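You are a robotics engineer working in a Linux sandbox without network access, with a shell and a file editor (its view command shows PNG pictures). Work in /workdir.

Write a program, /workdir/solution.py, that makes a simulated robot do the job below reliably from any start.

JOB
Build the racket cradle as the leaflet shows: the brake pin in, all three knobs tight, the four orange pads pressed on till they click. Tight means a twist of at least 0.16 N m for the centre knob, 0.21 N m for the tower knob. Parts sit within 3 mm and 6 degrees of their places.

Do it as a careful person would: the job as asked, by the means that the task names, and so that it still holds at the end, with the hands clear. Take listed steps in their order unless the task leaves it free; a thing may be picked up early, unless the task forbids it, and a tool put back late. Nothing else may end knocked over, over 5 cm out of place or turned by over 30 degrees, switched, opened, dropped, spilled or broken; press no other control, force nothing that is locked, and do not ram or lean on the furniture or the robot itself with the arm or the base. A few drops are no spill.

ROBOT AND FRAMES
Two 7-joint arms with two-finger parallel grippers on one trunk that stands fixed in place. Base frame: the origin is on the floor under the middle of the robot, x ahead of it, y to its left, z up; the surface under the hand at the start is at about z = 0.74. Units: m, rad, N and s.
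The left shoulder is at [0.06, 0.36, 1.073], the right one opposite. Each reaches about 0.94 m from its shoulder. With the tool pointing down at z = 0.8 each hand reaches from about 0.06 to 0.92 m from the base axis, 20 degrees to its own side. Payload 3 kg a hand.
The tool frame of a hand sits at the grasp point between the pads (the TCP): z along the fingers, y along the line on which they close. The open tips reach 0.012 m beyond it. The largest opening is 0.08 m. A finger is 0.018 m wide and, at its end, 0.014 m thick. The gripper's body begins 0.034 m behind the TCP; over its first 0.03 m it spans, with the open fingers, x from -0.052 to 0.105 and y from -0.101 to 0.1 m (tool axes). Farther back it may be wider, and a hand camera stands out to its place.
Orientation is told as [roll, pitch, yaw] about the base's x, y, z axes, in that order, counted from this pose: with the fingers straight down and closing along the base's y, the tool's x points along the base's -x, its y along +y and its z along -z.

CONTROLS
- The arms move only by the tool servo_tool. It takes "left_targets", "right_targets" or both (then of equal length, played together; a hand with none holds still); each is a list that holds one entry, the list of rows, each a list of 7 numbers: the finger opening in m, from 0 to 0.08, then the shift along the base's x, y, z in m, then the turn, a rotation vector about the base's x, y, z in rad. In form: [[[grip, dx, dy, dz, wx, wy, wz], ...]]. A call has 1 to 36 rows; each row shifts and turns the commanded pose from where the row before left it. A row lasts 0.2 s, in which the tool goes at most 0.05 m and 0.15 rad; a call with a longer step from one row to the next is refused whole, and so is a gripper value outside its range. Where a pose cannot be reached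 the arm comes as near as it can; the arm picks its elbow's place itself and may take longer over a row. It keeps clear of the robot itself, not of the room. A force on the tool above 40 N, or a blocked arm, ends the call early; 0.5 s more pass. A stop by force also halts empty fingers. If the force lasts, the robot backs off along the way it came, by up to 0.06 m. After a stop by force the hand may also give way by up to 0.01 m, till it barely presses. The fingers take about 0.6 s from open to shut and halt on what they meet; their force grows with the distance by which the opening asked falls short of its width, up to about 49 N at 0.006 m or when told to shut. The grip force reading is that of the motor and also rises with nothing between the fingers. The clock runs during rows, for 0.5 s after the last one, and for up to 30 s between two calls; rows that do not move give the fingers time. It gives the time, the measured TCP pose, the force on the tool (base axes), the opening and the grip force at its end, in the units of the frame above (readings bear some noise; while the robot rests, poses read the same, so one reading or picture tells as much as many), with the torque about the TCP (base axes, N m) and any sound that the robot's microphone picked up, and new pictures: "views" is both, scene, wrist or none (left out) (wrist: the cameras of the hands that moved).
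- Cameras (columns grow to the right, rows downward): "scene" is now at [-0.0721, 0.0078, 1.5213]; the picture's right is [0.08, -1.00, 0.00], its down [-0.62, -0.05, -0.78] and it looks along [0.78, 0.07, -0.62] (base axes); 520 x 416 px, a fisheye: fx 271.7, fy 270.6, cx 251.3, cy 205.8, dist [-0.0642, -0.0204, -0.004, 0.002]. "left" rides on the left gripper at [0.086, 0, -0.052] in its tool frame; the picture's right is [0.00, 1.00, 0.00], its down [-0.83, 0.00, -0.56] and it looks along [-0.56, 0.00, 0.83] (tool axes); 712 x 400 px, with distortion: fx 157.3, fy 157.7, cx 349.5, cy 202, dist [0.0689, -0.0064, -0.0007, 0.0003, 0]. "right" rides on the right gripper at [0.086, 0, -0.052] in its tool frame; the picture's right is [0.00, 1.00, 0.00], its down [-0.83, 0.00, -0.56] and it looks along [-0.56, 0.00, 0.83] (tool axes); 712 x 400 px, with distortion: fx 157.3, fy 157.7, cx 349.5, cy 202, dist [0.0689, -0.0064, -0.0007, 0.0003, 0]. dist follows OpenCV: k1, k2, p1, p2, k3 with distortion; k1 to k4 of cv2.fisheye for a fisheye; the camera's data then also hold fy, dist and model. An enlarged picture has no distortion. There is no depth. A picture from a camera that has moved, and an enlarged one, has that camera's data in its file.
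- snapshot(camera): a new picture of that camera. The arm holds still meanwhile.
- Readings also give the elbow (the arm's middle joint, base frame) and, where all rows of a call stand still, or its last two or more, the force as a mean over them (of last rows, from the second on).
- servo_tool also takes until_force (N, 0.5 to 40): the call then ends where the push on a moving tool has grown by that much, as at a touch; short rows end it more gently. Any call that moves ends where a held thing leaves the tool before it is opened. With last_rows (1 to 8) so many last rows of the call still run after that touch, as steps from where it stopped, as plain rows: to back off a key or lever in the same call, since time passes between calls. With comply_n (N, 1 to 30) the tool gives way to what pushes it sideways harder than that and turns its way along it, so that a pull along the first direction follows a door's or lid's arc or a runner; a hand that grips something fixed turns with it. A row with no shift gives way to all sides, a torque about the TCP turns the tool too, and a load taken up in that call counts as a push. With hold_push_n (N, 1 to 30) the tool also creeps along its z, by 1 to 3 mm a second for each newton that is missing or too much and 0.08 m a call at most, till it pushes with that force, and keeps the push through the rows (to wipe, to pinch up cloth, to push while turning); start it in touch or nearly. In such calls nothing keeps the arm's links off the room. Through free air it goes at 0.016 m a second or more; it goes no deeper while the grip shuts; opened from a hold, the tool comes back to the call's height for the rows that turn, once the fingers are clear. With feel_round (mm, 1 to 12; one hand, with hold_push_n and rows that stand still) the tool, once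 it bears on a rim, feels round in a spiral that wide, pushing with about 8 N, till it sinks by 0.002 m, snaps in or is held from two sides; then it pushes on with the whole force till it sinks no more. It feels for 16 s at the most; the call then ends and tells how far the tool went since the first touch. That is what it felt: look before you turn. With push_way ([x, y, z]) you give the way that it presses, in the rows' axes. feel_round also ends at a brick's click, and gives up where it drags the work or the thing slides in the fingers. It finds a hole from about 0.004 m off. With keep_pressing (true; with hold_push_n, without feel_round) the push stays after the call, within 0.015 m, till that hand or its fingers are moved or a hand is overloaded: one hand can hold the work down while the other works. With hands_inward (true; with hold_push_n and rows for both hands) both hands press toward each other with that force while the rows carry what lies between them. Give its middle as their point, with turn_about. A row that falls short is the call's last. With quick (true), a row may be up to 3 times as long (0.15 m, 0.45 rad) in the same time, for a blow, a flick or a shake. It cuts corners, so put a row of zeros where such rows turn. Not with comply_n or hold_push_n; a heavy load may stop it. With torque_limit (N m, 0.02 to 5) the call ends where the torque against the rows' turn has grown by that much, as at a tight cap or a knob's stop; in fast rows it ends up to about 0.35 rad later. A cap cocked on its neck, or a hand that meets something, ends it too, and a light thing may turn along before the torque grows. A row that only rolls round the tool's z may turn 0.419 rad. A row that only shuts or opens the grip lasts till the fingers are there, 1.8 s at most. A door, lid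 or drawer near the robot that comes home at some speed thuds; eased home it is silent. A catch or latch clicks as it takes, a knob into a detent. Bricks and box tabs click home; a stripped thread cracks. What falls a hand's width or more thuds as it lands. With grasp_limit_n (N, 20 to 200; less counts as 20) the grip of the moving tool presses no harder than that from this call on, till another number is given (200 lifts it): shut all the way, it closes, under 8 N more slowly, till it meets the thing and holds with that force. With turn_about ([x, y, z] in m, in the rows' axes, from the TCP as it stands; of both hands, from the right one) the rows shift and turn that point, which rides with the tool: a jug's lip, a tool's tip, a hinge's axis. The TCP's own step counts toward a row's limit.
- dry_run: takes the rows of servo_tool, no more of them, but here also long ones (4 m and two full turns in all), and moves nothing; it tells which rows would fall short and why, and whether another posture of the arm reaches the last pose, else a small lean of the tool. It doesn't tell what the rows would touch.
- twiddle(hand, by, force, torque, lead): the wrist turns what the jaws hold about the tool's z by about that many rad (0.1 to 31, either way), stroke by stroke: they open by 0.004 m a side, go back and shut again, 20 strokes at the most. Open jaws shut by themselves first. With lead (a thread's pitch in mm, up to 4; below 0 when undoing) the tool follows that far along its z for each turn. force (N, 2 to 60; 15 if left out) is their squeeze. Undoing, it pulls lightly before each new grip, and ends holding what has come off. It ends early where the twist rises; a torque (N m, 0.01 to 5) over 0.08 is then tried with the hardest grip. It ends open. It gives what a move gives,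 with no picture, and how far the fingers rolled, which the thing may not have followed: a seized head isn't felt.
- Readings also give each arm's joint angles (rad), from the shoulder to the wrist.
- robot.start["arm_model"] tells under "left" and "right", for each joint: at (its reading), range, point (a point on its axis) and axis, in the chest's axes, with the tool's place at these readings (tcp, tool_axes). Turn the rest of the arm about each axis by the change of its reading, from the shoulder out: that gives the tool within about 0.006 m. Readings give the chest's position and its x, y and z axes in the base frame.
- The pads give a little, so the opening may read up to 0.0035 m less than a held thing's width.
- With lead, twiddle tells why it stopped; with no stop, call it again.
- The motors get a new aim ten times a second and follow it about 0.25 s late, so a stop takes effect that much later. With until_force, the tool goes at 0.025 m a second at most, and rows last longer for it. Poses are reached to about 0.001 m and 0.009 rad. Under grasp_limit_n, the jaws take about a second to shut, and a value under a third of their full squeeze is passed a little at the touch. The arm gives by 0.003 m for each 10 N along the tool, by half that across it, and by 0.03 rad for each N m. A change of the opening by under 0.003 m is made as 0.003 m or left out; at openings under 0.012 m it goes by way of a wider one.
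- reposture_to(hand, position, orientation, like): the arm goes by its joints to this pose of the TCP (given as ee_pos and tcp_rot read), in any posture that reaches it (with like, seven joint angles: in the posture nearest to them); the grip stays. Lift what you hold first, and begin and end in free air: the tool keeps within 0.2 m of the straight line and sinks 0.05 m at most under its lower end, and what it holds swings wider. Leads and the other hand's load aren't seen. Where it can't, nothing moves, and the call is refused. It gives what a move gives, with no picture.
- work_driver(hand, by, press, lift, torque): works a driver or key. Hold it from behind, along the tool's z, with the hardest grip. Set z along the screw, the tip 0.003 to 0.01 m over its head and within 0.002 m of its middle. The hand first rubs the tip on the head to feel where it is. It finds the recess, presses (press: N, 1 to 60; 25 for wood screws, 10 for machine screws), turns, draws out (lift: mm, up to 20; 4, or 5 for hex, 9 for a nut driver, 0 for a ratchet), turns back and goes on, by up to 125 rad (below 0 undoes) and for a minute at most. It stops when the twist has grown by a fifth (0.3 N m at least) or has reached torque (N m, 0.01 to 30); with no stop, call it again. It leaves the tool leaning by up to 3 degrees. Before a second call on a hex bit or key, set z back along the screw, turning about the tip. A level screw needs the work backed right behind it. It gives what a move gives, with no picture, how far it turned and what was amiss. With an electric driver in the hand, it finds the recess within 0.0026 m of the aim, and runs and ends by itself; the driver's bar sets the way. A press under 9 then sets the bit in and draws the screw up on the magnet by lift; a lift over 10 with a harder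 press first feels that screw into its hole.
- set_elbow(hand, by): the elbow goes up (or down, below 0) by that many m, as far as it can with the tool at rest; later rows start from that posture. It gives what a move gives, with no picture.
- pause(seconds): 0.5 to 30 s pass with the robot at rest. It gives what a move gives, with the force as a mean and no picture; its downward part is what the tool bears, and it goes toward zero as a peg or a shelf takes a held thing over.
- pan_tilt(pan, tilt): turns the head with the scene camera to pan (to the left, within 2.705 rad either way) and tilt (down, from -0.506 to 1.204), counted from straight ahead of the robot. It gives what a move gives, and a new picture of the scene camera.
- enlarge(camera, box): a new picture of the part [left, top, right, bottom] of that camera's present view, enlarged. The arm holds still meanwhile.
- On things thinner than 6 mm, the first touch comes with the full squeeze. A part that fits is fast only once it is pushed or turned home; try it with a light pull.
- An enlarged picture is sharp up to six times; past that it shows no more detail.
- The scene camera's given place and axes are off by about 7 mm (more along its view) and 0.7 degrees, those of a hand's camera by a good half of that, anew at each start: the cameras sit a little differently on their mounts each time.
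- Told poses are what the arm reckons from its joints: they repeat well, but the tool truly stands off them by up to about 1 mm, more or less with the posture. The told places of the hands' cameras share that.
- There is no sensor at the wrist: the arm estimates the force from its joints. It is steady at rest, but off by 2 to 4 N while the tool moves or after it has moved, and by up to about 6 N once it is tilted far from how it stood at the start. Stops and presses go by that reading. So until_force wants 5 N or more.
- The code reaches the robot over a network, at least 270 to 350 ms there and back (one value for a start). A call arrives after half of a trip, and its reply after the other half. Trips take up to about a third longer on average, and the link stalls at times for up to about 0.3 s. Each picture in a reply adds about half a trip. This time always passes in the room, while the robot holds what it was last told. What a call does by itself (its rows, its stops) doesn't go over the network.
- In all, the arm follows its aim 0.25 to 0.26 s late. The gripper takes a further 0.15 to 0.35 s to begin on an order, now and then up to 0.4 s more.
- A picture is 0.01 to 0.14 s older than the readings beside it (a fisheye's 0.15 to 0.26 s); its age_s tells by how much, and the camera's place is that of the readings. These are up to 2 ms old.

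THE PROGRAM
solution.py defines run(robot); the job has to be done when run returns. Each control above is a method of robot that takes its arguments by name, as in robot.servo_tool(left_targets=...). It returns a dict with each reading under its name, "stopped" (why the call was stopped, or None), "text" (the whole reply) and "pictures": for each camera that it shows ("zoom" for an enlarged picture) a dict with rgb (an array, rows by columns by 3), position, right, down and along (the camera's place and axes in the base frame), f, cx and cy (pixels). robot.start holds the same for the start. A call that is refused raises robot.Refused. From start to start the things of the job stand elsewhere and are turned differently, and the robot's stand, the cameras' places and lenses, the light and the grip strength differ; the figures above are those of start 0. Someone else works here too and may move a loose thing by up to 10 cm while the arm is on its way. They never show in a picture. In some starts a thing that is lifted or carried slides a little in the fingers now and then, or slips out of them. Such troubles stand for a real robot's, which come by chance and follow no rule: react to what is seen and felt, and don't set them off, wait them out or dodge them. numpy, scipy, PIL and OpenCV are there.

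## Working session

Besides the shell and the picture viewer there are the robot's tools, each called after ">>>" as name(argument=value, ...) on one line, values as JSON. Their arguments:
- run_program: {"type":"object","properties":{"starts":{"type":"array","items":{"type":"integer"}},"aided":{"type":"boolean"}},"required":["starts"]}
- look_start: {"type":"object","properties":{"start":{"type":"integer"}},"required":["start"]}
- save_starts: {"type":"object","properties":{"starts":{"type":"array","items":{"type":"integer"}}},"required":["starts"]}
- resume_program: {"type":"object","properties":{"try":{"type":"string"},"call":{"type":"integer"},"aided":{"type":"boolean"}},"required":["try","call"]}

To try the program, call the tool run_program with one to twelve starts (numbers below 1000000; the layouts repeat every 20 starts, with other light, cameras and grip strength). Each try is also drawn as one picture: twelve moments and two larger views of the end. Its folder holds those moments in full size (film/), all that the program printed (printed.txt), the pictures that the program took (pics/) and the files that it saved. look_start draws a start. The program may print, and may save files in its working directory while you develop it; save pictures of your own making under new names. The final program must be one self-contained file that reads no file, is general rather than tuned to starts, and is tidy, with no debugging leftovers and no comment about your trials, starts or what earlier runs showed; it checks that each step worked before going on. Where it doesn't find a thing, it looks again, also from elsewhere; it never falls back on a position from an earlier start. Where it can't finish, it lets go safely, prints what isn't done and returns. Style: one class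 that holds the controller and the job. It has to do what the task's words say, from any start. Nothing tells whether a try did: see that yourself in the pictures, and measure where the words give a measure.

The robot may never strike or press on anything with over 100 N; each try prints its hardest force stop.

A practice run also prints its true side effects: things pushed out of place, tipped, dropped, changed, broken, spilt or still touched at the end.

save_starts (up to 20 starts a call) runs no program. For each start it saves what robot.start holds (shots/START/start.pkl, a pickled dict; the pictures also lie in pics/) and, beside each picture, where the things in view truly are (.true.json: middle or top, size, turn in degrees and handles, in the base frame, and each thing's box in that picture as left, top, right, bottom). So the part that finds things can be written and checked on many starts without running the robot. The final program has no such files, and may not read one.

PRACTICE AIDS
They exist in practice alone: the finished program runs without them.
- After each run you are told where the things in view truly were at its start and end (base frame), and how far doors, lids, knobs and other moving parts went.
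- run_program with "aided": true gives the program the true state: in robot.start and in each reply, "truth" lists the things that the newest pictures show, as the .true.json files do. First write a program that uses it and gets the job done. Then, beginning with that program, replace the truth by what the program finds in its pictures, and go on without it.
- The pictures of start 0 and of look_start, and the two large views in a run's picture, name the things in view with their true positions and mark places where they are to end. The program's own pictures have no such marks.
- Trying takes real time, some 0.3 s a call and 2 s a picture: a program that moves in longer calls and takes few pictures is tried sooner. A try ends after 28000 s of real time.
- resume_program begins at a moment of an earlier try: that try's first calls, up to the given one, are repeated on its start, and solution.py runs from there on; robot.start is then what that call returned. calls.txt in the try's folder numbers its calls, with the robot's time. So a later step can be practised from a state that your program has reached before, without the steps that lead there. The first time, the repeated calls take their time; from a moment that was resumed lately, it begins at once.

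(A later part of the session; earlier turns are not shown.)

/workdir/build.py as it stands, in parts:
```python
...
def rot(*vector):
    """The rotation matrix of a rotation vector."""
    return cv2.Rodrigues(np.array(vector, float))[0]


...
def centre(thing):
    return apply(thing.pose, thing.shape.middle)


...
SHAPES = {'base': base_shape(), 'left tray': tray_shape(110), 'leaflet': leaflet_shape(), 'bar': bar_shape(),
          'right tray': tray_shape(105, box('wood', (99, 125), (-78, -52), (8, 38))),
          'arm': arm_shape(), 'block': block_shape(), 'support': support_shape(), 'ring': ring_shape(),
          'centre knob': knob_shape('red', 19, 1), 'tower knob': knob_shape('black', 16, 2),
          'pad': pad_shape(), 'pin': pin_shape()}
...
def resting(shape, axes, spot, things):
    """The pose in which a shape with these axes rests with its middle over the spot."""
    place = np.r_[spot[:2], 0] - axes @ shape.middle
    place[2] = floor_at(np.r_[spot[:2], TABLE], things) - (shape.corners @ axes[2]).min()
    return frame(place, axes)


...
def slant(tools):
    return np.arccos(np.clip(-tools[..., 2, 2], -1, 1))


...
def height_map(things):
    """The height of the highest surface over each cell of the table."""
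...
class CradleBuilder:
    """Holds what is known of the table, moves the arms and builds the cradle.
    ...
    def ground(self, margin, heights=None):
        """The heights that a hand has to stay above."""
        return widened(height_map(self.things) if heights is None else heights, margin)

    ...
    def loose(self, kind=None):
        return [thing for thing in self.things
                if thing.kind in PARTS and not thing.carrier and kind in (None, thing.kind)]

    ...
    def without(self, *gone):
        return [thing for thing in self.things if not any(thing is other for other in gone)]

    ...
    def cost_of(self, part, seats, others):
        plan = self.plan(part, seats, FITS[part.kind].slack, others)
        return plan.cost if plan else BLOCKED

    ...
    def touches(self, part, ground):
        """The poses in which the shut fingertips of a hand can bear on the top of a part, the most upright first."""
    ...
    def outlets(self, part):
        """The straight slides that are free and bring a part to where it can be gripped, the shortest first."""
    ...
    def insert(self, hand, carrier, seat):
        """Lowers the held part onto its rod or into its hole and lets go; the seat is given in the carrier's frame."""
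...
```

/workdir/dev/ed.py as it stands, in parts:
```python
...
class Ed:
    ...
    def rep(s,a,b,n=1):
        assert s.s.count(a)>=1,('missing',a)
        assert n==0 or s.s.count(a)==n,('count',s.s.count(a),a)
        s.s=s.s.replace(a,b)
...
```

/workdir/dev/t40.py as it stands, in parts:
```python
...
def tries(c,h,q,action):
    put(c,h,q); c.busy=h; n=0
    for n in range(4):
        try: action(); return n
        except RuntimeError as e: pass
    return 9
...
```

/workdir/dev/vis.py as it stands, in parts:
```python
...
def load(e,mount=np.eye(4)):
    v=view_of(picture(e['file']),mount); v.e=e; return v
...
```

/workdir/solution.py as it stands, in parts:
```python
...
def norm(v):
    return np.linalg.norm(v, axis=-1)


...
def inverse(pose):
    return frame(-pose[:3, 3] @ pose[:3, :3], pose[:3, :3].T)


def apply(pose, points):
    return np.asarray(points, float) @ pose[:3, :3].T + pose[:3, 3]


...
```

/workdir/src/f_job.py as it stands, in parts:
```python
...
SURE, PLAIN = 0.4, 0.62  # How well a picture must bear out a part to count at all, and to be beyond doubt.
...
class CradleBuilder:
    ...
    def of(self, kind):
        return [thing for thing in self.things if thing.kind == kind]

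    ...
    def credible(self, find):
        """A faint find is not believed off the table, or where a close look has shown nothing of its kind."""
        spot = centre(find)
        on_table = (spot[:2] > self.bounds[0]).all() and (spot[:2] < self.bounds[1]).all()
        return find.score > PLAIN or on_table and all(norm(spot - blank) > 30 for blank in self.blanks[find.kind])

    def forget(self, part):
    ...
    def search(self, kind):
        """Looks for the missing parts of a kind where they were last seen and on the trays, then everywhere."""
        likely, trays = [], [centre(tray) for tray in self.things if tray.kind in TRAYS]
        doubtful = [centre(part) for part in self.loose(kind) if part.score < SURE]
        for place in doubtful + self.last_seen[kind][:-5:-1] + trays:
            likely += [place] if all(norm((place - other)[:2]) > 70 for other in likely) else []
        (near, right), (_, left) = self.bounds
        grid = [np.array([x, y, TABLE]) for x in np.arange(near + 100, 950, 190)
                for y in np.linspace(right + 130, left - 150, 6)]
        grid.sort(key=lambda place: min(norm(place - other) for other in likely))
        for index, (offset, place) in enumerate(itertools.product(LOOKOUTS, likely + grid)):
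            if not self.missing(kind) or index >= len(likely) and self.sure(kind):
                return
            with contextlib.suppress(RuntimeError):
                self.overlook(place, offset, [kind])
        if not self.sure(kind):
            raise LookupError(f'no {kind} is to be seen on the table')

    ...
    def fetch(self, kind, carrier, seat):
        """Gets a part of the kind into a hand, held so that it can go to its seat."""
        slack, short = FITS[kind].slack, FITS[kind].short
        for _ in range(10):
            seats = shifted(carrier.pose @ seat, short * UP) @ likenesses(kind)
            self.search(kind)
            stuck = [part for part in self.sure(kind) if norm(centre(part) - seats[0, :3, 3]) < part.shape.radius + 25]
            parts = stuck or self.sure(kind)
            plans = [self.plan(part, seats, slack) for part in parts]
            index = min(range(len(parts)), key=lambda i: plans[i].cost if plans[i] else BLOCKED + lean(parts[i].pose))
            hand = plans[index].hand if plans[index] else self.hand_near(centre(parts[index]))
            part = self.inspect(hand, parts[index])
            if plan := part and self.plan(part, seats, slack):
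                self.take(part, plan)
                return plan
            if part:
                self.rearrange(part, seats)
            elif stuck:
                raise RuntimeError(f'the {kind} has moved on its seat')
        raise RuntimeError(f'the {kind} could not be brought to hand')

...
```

```bash
cd /workdir; cp dev/final_v046.py solution.py
echo EMPTY; grep -h "EMPTY" runs/048_*/log.txt | sed 's/^ *EMPTY //' | python -c "
import sys,re,collections
d=collections.defaultdict(list)
for l in sys.stdin:
    m=re.match(r'(.*) (None|[-\d.e]+) max score (\S+)',l); d[m[1]].append((float(m[3]),m[2]!='None'))
for k,v in d.items(): print(' ',k,len(v),'false',sum(b for _,b in v),'top',sorted(a for a,_ in v)[-4:])"
echo GUESS; for f in runs/048_*/log.txt; do echo "$(echo $f | sed 's/.*start//; s/.log.txt//'): $(grep -h "LETGO\|GUESS" $f | sed 's/^ *//; s/LETGO /| /; s/GUESS [a-z ]* \(True\|False\) max score /\1/' | tr '\n' ' ' | cut -c1-330)"; done
```

```text
EMPTY
  ring 12 false 0 top [0.1, 0.1, 0.11, 0.11]
  bar 12 false 0 top [0.07, 0.07, 0.08, 0.1]
  pin 12 false 0 top [0.04, 0.04, 0.04, 0.05]
  centre knob 12 false 0 top [0.04, 0.04, 0.05, 0.05]
  block 12 false 0 top [0.26, 0.28, 0.29, 0.33]
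  arm 12 false 0 top [0.04, 0.04, 0.04, 0.05]
  support 12 false 0 top [0.21, 0.22, 0.22, 0.23]
  tower knob 12 false 0 top [0.15, 0.15, 0.17, 0.18]
  pad 10 false 0 top [0.05, 0.05, 0.05, 0.06]
GUESS
160: | ring 0.75 True0.91 | pin 0 True0.83 | arm 0.25 True0.76 | tower knob 0.5 True0.72 | pad 0.5 True0.78 
161: | ring 0.75 True0.89 | bar 0.75 True0.80 | centre knob 0.25 True0.48 | block 0.25 True0.83 | tower knob 0 True0.76 
162: | ring 0 True0.91 | block 0.5 True0.85 False0.30 False0.31 | arm 0.75 True0.83 | support 0 True0.74 | tower knob 0 True0.48 
163: | ring 0.5 True0.87 | bar 0 True0.81 | support 0.5 True0.78 | tower knob 0 True0.69 | pad 0.75 True0.78 
164: | ring 0 True0.81 | centre knob 0.25 True0.51 | block 0 True0.81 | arm 0.5 True0.83 | tower knob 0 True0.45 
165: | ring 0.5 True0.87 | centre knob 0 True0.69 | block 0 True0.84 | support 0 True0.80 | tower knob 0.5 True0.70 
166: | ring 0.75 True0.88 | centre knob 0.75 True0.68 | arm 0.75 True0.76 | support 0.25 True0.67 | tower knob 0 False0.14 
167: | ring 0.25 True0.90 | centre knob 0.5 True0.64 | block 0.75 True0.87 | tower knob 0.5 True0.66 | pad 0 True0.75 
170: | bar 0 True0.68 | centre knob 0 True0.65 | support 0.75 True0.73 | tower knob 0.25 True0.58 | pad 0 True0.75 
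171: | bar 0.75 True0.84 | centre knob 0 False0.02 | block 0.25 True0.82 | support 0.5 True0.76 | pad 0 True0.72 
174: | ring 0.75 True0.86 | centre knob 0.5 True0.53 | arm 0.75 True0.78 | support 0.25 True0.71 | tower knob 0.5 True0.48 
177: | ring 0.75 True0.77 | bar 0 True0.70 | pin 0.5 True0.73 | block 0.75 True0.83 | tower knob 0.25 False0.11 False0.11 
```

```bash
cd /workdir; grep -n "def coax" -A42 src/f_job.py | cut -d- -f2- | cut -c1-125; L=runs/048_start160/log.txt; n=$(grep -n "> mount pad" $L | tail -1 | cut -d: -f1); tail -n +$n $L | grep "< inspect\|> coax\|< coax\|< hindr\|< put_aside\|< stopover" | sed 's/^ *//' | cut -c1-150 | head -8; ls runs/048_start160/state* | tail -2; L=runs/048_start177/log.txt; grep "> inspect" $L | tail -70 | sed 's/.*knob(//' | awk '{printf "%d,%d ", int($1/20)*20,int($2/20)*20; print ""}' | sort | uniq -c | sort -rn | head -6 | tr '\n' ';'; grep -B3 "passed its limit" $L | sed 's/^ *//' | cut -c1-170; cat dev/stuck.py | head -30
```

```text
750:    def coax(self, part):
        """Slides a part that no grip can get at into the open, under the fingertips; tells whether it could."""
        ground, points = self.ground(3, height_map(self.without(part))), hand_points(0)
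        touches = self.touches(part, ground)
        for shift, (hand, tool) in itertools.product(self.outlets(part) if touches else [], touches):
            poses = poses_between(tool, shifted(tool, shift), 5)
            clear = all(overlap(ground, apply(pose, points)) < -3 for pose in poses)
            if clear and self.reaches(hand, poses[-1], ground):
                hand.opening = 0
                self.travel(hand, shifted(tool, 20 * UP))
                self.feel_down(hand, shifted(tool, -4 * UP), force=6, step=1.5)
                start = shifted(self.tool(hand), -3 * UP)
                self.play(hand, [start, *poses_between(start, shifted(start, shift), 5)], until_force=25)
                self.lift(hand, 30)
                part.pose = resting(part.shape, part.pose[:3, :3], centre(part) + shift, self.without(part))
                self.overlook(centre(part), wanted=[part.kind])
                return True
        return False

    def let_go(self, hand, away=45):
        """Opens the fingers and lifts them clear; the part is taken to stay where it was held."""
        part, hand.held = hand.held, None
        part.pose = self.tool(hand) @ hand.grasp
        self.things.append(part)
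        self.jaws(hand, hand.room)
        self.lift(hand, away)
        return part

    def measure_grasp(self, hand, doubt=(0.3, 0.7, 4)):
        """Finds how the part sits in the fingers; doubt tells how far it may have moved: level, sideways and down.

        The picture is sure of the part's direction, but hardly of its distance: that follows mostly from the doubts.
        """
        part = hand.held
        middle = apply(self.tool(hand) @ hand.grasp, part.shape.middle)
        view = self.picture(hand, middle, min(part.shape.radius + 8, 110))
        view.screens, tool = view.screens[:1], self.tool(hand)
        pose = fit_held(view, copied(part, pose=tool @ shifted(hand.grasp, hand.bias)), tool, self.things)
        if pose is not None:
            seen, down = inverse(tool) @ pose, downward(tool[:3, 1]) @ tool[:3, :3]
            way = unit(apply(seen, part.shape.middle) - hand.camera[:3, 3])
            axes = np.array([cross(Y, down), Y, down]) / np.array(doubt)[:, None]
            slope, miss = axes @ way, axes @ (seen @ inverse(hand.grasp))[:3, 3]
< inspect pad(511.4 32.1 767.1 | yaw 34.6 lean 179.4) s0.59 pad(511.4 32.1 767.1 | yaw 34.6 lean 179.4) s0.59 cpu 1.0
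< hindrances [] 
< put_aside False 
> coax pad(511.4 32.1 767.1 | yaw 34.6 lean 179.4) s0.59
< coax False 
runs/048_start160/state_1051.pkl
runs/048_start160/state_1064.pkl
      9 780,20 ;      8 760,20 ;      3 920,0 ;      3 700,0 ;      3 700,-20 ;      3 680,-360 ;> park left
#1709 t3595 servo_t l 8  (364.3 445.2 1120.0 | yaw -90.2 slant 0.3) w54.0 F[1, 2, -1] Tz-0.19 q3 0.07 ey297  
#1710 t3600 servo_t r 20  (846.1 -289.9 1044.6 | yaw 165.3 slant 17.2) w47.8 F[-1, -1, 3] Tz-0.11 q3 0.08 ey-340  
#1711 t3602 servo_t r 2  (846.4 -289.3 1019.4 | yaw 165.0 slant 17.3) w47.8 F[0, 1, 3] Tz-0.12 q3 0.08 ey-340 stopped in row 2 (right hand): the force on the tool passed 
! RuntimeError the right arm stopped: stopped in row 2 (right hand): the force on the tool passed its limit at 40 N (the readings are from after the stop); the commanded 
import sys; A=sys.argv[1:]; sys.argv=['x']
exec(open('/workdir/dev/drop.py').read())
def run1(a):
    global print
    import builtins
    if a=='wall':
        c=make(1,0); s=state('027_start1',335); c.things,c.cradle,c.base=s.things,s.cradle,s.base; step=10; p=c.loose('support')[0]; c.step=9
    else: c,p,step=dropped(*a)
    out=[]; print=lambda *x: out.append(' '.join(map(str,x))); t=time.process_time(); where='%s %s base %s'%(p.kind,ps(p.pose),apply(inverse(c.base.pose),centre(p))[:2].round())
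    old=Sim.coax
    def coax(s,part):
        r=CradleBuilder.coax(s,part); part.true=part.pose; s.note('coax',r); out.append('coax%d'%r); return r
    Sim.coax=coax
    kind,car,seat=STEPS[step]; c.things=c.without(*[o for o in c.loose(kind) if o is not p]); n=SHAPES[kind].count; SHAPES[kind].count=len(c.of(kind))
    try: c.mount(kind,c.cradle[car],seat); ok=True
    except LookupError: ok=False
    SHAPES[kind].count=n; print=builtins.print
    return ok,'%s %s %s cpu%.0f puts%d %s'%(a,'ok' if ok else 'FAIL',where,time.process_time()-t,c.puts,dict(collections.Counter(o.split(': ')[-1][:30] for o in out)))
jobs=[eval(x) for x in A] or ['wall']+pickle.load(open('/workdir/dev/stuck.pkl','rb'))
import multiprocessing as mp
sys.modules['x']=sys.modules['__main__']
res=[]
for ok,line in (map(run1,jobs) if len(jobs)<2 else mp.Pool(2).imap(run1,jobs)):
    res.append(ok); print(line[:200],flush=True)
print(sum(res),len(res))
```

```bash
cd /workdir; export OMP_NUM_THREADS=1 OPENBLAS_NUM_THREADS=1; grep -n "def touches" -A34 src/f_job.py | cut -d- -f2- | cut -c1-125; python dev/mk.py final >/dev/null; cp dev/final_v046.py solution.py; cat > dev/t54.py <<'E'
import sys,pickle; sys.path.insert(0,'/workdir')
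from build import *
st=pickle.load(open('/workdir/runs/048_start160/state_1064.pkl','rb'))
c=CradleBuilder.__new__(CradleBuilder); vars(c).update(st)
for t in c.things: t.shape=SHAPES[t.kind]
p,=c.loose('pad')
for name,pose in (('believed',p.pose),('lying',resting(p.shape,rot(0,0,2.0)@rot(0,np.pi/2,0),np.array([511,33,752.]),c.without(p)))):
    p.pose=pose
    g=c.ground(3,height_map(c.without(p)))
    T=c.touches(p,g); print(name,centre(p).round(),'touches',len(T),'outlets',len(list(c.outlets(p))),'access',c.cost_of(p,p.pose[None],c.without(p)))
E
python dev/t54.py
```

```text
671:    def touches(self, part, ground):
        """The poses in which the shut fingertips of a hand can bear on the top of a part, the most upright first."""
        own, points, found = height_map([part]), hand_points(0), []
        spots = {tuple(apply(part.pose, point).round()) for point, _, _ in all_holds(part.kind)[:3]}
        for tilt, spot, yaw in itertools.product((0, 0.35, -0.35, 0.7, -0.7), sorted(spots), ALL_ROUND):
            tool = frame(spot, tool_axes(yaw, tilt))
            tool = shifted(tool, overlap(own, apply(tool, points[points[:, 2] > 11])) * UP)
            if overlap(own, apply(tool, points)) < 0.5 and overlap(ground, apply(tool, points)) < -3:
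                found += [(hand, tool) for hand in self.hands if self.attains(hand, tool, ground)]
        return found

    def outlets(self, part):
        """The straight slides that are free and bring a part to where it can be gripped, the shortest first."""
        others, skin = self.without(part), apply(part.pose, part.shape.skin)
        heights = height_map(others)
        low = height_map([thing for thing in others
                          if apply(thing.pose, thing.shape.corners)[:, 2].min() < skin[:, 2].max()])
        for length, way in itertools.product((40, 70, 110, 150), np.c_[circle(1, count=16), np.zeros(16)]):
            spot = centre(part) + length * way
            there = copied(part, pose=resting(part.shape, part.pose[:3, :3], spot, others))
            if (np.abs(spot[:2] - self.bounds.mean(0)) < np.ptp(self.bounds, axis=0) / 2 - 50).all() and all(
                    overlap(low, skin + step * way) < 2.5 for step in range(10, length + 1, 10)):
                if len(self.in_reach(grips_of(there, all_holds(part.kind), widened(heights, 12)))) > 1:
                    yield length * way

    # Handling

    def grip(self, part, plan):
        """Grips the part as planned, after a last look at it from between the fingers."""
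        hand, grip = plan.hand, plan.grip
        hand.opening = grip.opening
        clearance = 10 + overlap(self.ground(6), apply(grip.tool, hand_points(grip.opening)))
        self.travel(hand, shifted(grip.tool, max(55, clearance) * UP))
        view, others, seen = self.picture(hand, centre(part), part.shape.radius + 15), self.without(part), copied(part)
        slide(view, seen, 6, others)
believed [511.  32. 754.] touches 0 outlets 25 access 3000.0
lying [511.  33. 752.] touches 0 outlets 22 access 3000.0
```

```bash
cd /workdir; export OMP_NUM_THREADS=1 OPENBLAS_NUM_THREADS=1; cp build.py /tmp/build_keep.py; sed -i 's/(0, 0.35, -0.35, 0.7, -0.7), sorted(spots)/(0, 0.35, -0.35, 0.55, -0.55, 0.7, -0.7, 0.85, -0.85, 1.0, -1.0), sorted(spots)/' build.py; cat >> dev/t54.py <<'E'
    print(sorted({(h.name,round(float(np.degrees(slant(t))))) for h,t in T}))
E
python dev/t54.py; cp /tmp/build_keep.py build.py; grep -n "def base_shift" -A26 src/f_job.py | cut -d- -f2- | cut -c1-125
```

```text
believed [511.  32. 754.] touches 0 outlets 25 access 3000.0
[]
lying [511.  33. 752.] touches 0 outlets 22 access 3000.0
[]
648:    def base_shift(self):
        """A plan for the least slide of the base that brings knobs and pads within reach; None if they will be."""
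        base, heights = self.base, height_map(self.without(self.base))
        late = [thing for thing in self.foreseen(len(STEPS)) if thing.kind in REACH]
        seats = apply(inverse(base.pose), np.array([thing.pose[:3, 3] for thing in late]))
        nearest, farthest = np.transpose([REACH[thing.kind] for thing in late])

        def excess(pose):
            spans = np.array([norm((apply(pose, seats) - hand.chain.points[1])[:, :2]) for hand in self.hands])
            return max(0, np.maximum(nearest - spans, spans - farthest).min(0).max())

        if excess(base.pose) < 12:
            return None
        ground, grips, options = self.ground(8, heights), grips_of(base, BOSS_HOLDS, heights), []
        for x, y, turn in itertools.product(range(-56, 57, 14), range(-42, 43, 14), np.linspace(-1.2, 1.2, 25)):
            place = shifted(turned(base.pose, turn * UP, centre(base)), (x, y, 0))
            if place[0, 3] > self.bounds[0, 0] + 90 and excess(place) < excess(base.pose) - 8:
                options.append((excess(place) / 8 + (np.hypot(x, y) / 45) ** 2 + (turn / 0.45) ** 2, place))
        for _, place in sorted(options, key=lambda option: option[0]):
            if plan := slides_freely(base, place, ground, 0.08) and self.plan(base, place[None], 1, grips=grips):
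                return plan
        return None

    def touches(self, part, ground):
        """The poses in which the shut fingertips of a hand can bear on the top of a part, the most upright first."""
        own, points, found = height_map([part]), hand_points(0), []
        spots = {tuple(apply(part.pose, point).round()) for point, _, _ in all_holds(part.kind)[:3]}
```

```bash
cd /workdir; grep -h "found leaflet\|^bounds" runs/048_start177/log.txt runs/045_start217/log.txt; n=$(grep -n "passed its limit" runs/048_start177/log.txt | cut -d: -f1); sed -n "$((n-7)),${n}p" runs/048_start177/log.txt | sed 's/^ *//' | cut -c1-120 | grep -v "^#17\(09\|10\)"; sed -n "${n}p" runs/048_start177/log.txt | cut -c190-520; grep -n "'leaflet'" src/b_models.py | cut -c1-200; grep -n "def leaflet" -A8 src/b_models.py | cut -c1-140; python dev/show.py 048_start177 $(sed -n "$n,\$p" runs/048_start177/log.txt | grep -o "picture [0-9]*" | head -2 | cut -d' ' -f2) $(head -$n runs/048_start177/log.txt | grep -o "picture [0-9]*" | tail -2 | cut -d' ' -f2) 2>&1 | tail -1
```

```text
bounds [[241.0, -757.0], [1100.0, 573.0]]
  found leaflet(696.7 -184.5 740.0 | yaw -2.1 lean 0.0) s0.97
bounds [[238.0, -757.0], [1100.0, 573.0]]
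  found leaflet(697.8 -183.0 740.0 | yaw -2.1 lean 0.0) s0.97
111:SHAPES = {'base': base_shape(), 'left tray': tray_shape(110), 'leaflet': leaflet_shape(), 'bar': bar_shape(),
117:FIXTURES = ('base', 'leaflet', *TRAYS)
90:def leaflet_shape():
91-    """The leaflet stands like a tent; its ridge runs along y."""
92-    foot = np.array([(0, -210), (200, -210), (200, 210), (0, 210)], float)
93-    tent = prism('paper', foot, 0, 280, foot * (0.01, 1) + (99, 0), edges='fs', pitch=12)
94-    return body([tent], colour='paper', count=1, rests=[])
95-
96-
97-def hand_shape(opening):
98-    """The fingers and the lower end of the palm, in the tool frame."""bash: 4047
4048: arithmetic syntax error in expression (error token is "4048")
sed: -e expression #1, char 5: unknown command: '
'
sed: -e expression #1, char 5: unknown command: '
'
head: cannot open '4048' for reading: No such file or directory
```

View /tmp/a.png

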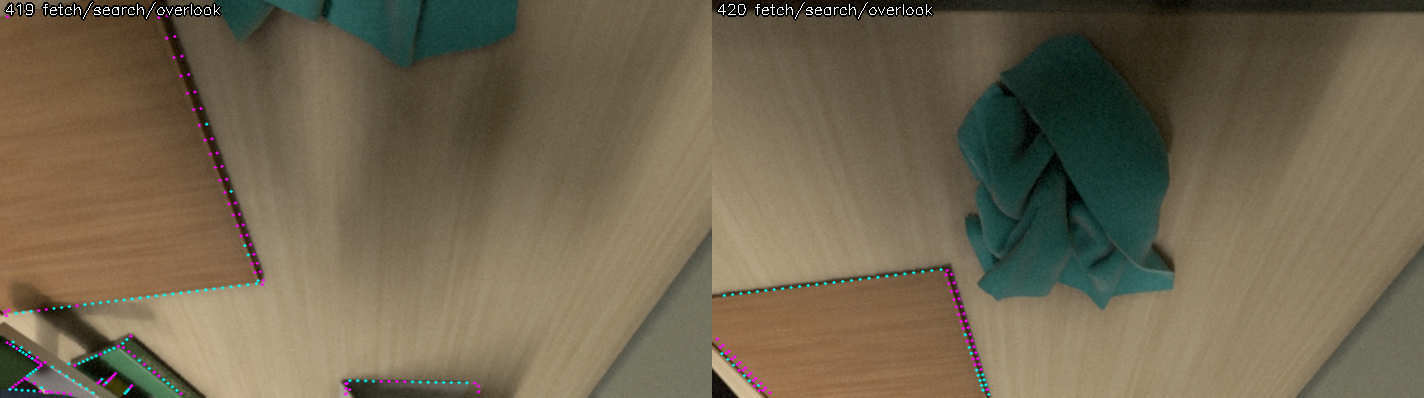

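```bash
cd /workdir; export OMP_NUM_THREADS=1 OPENBLAS_NUM_THREADS=1; head -4047 runs/048_start177/log.txt | tail -9 | grep -v "^ *#" | sed 's/^ *//' | cut -c1-120; grep "> inspect" runs/048_start177/log.txt | tail -80 | sed 's/.*knob(//' | awk '{print ($1>690 && $2>-420 && $2<50) ? "leaflet" : int($1) "," int($2)}' | sort | uniq -c | sort -rn | head -8 | tr '\n' ';'; echo
python - <<'E'
exec(open('/workdir/dev/ed.py').read())
with Ed('f_job') as e:
    e.rep('''        """A faint find is not believed off the table, or where a close look has shown nothing of its kind."""
        spot = centre(find)
        on_table = (spot[:2] > self.bounds[0]).all() and (spot[:2] < self.bounds[1]).all()
        return find.score > PLAIN or on_table and all(norm(spot - blank) > 30 for blank in self.blanks[find.kind])
''','''        """A faint find is not believed off the table, behind the leaflet, or where a close look has shown nothing."""
        spot = centre(find)
        on_table = (spot[:2] > self.bounds[0]).all() and (spot[:2] < self.bounds[1]).all()
        screened = any(x > 0 and abs(y) < 230 for x, y, _ in
                       (apply(inverse(leaflet.pose), spot) for leaflet in self.of('leaflet')))
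        refuted = any(norm(spot - blank) < 30 for blank in self.blanks[find.kind])
        return find.score > PLAIN or on_table and not (screened or refuted)
''')
    e.rep('''        for _ in range(10):
            seats = shifted''','''        for _ in range(16):
            seats = shifted''')
    e.rep('''raise RuntimeError(f'the {kind} could not be brought to hand')''','''raise LookupError(f'the {kind} could not be brought to hand')''')
    e.rep('''np.arange(near + 100, 950, 190)''','''np.arange(near + 100, min(near + 500, 950), 190)''')
E
python dev/mk.py final; python dev/lint.py | grep -v shadows; awk 'length>120' solution.py | wc -l; grep -c "could not be brought" runs/0{33,34,35,36,38,41,42,46,47}_*/printed.txt | grep -v ":0"; timeout 560 python dev/sim.py 0-19 0 q | tail -4 | cut -c1-200; diff <(cat src_v046/f_job.py) src/f_job.py | grep -c '^[<>]'
```

```text
> notice rec [tower knob]
> forget_surplus tower knob
> forget_surplus tower knob
< overlook rec 
> overlook [911.5, -416.7, 740.0] [0, 110, 260] [tower knob]
> park left
     53 leaflet;      8 0,0;      1 690,-113;      1 689,-157;      1 689,-125;      1 686,-364;      1 684,-243;      1 684,-21;
built 2401 lines {'final': 1}
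unused def run
unused def __init__
classes ['CradleBuilder']
0
20 of 20
48
```

```bash
cd /workdir; rm -rf src_v049; cp -r src src_v049; cp solution.py dev/final_v049.py; grep -c "appendix\|Dev" solution.py
```

```text
0
```

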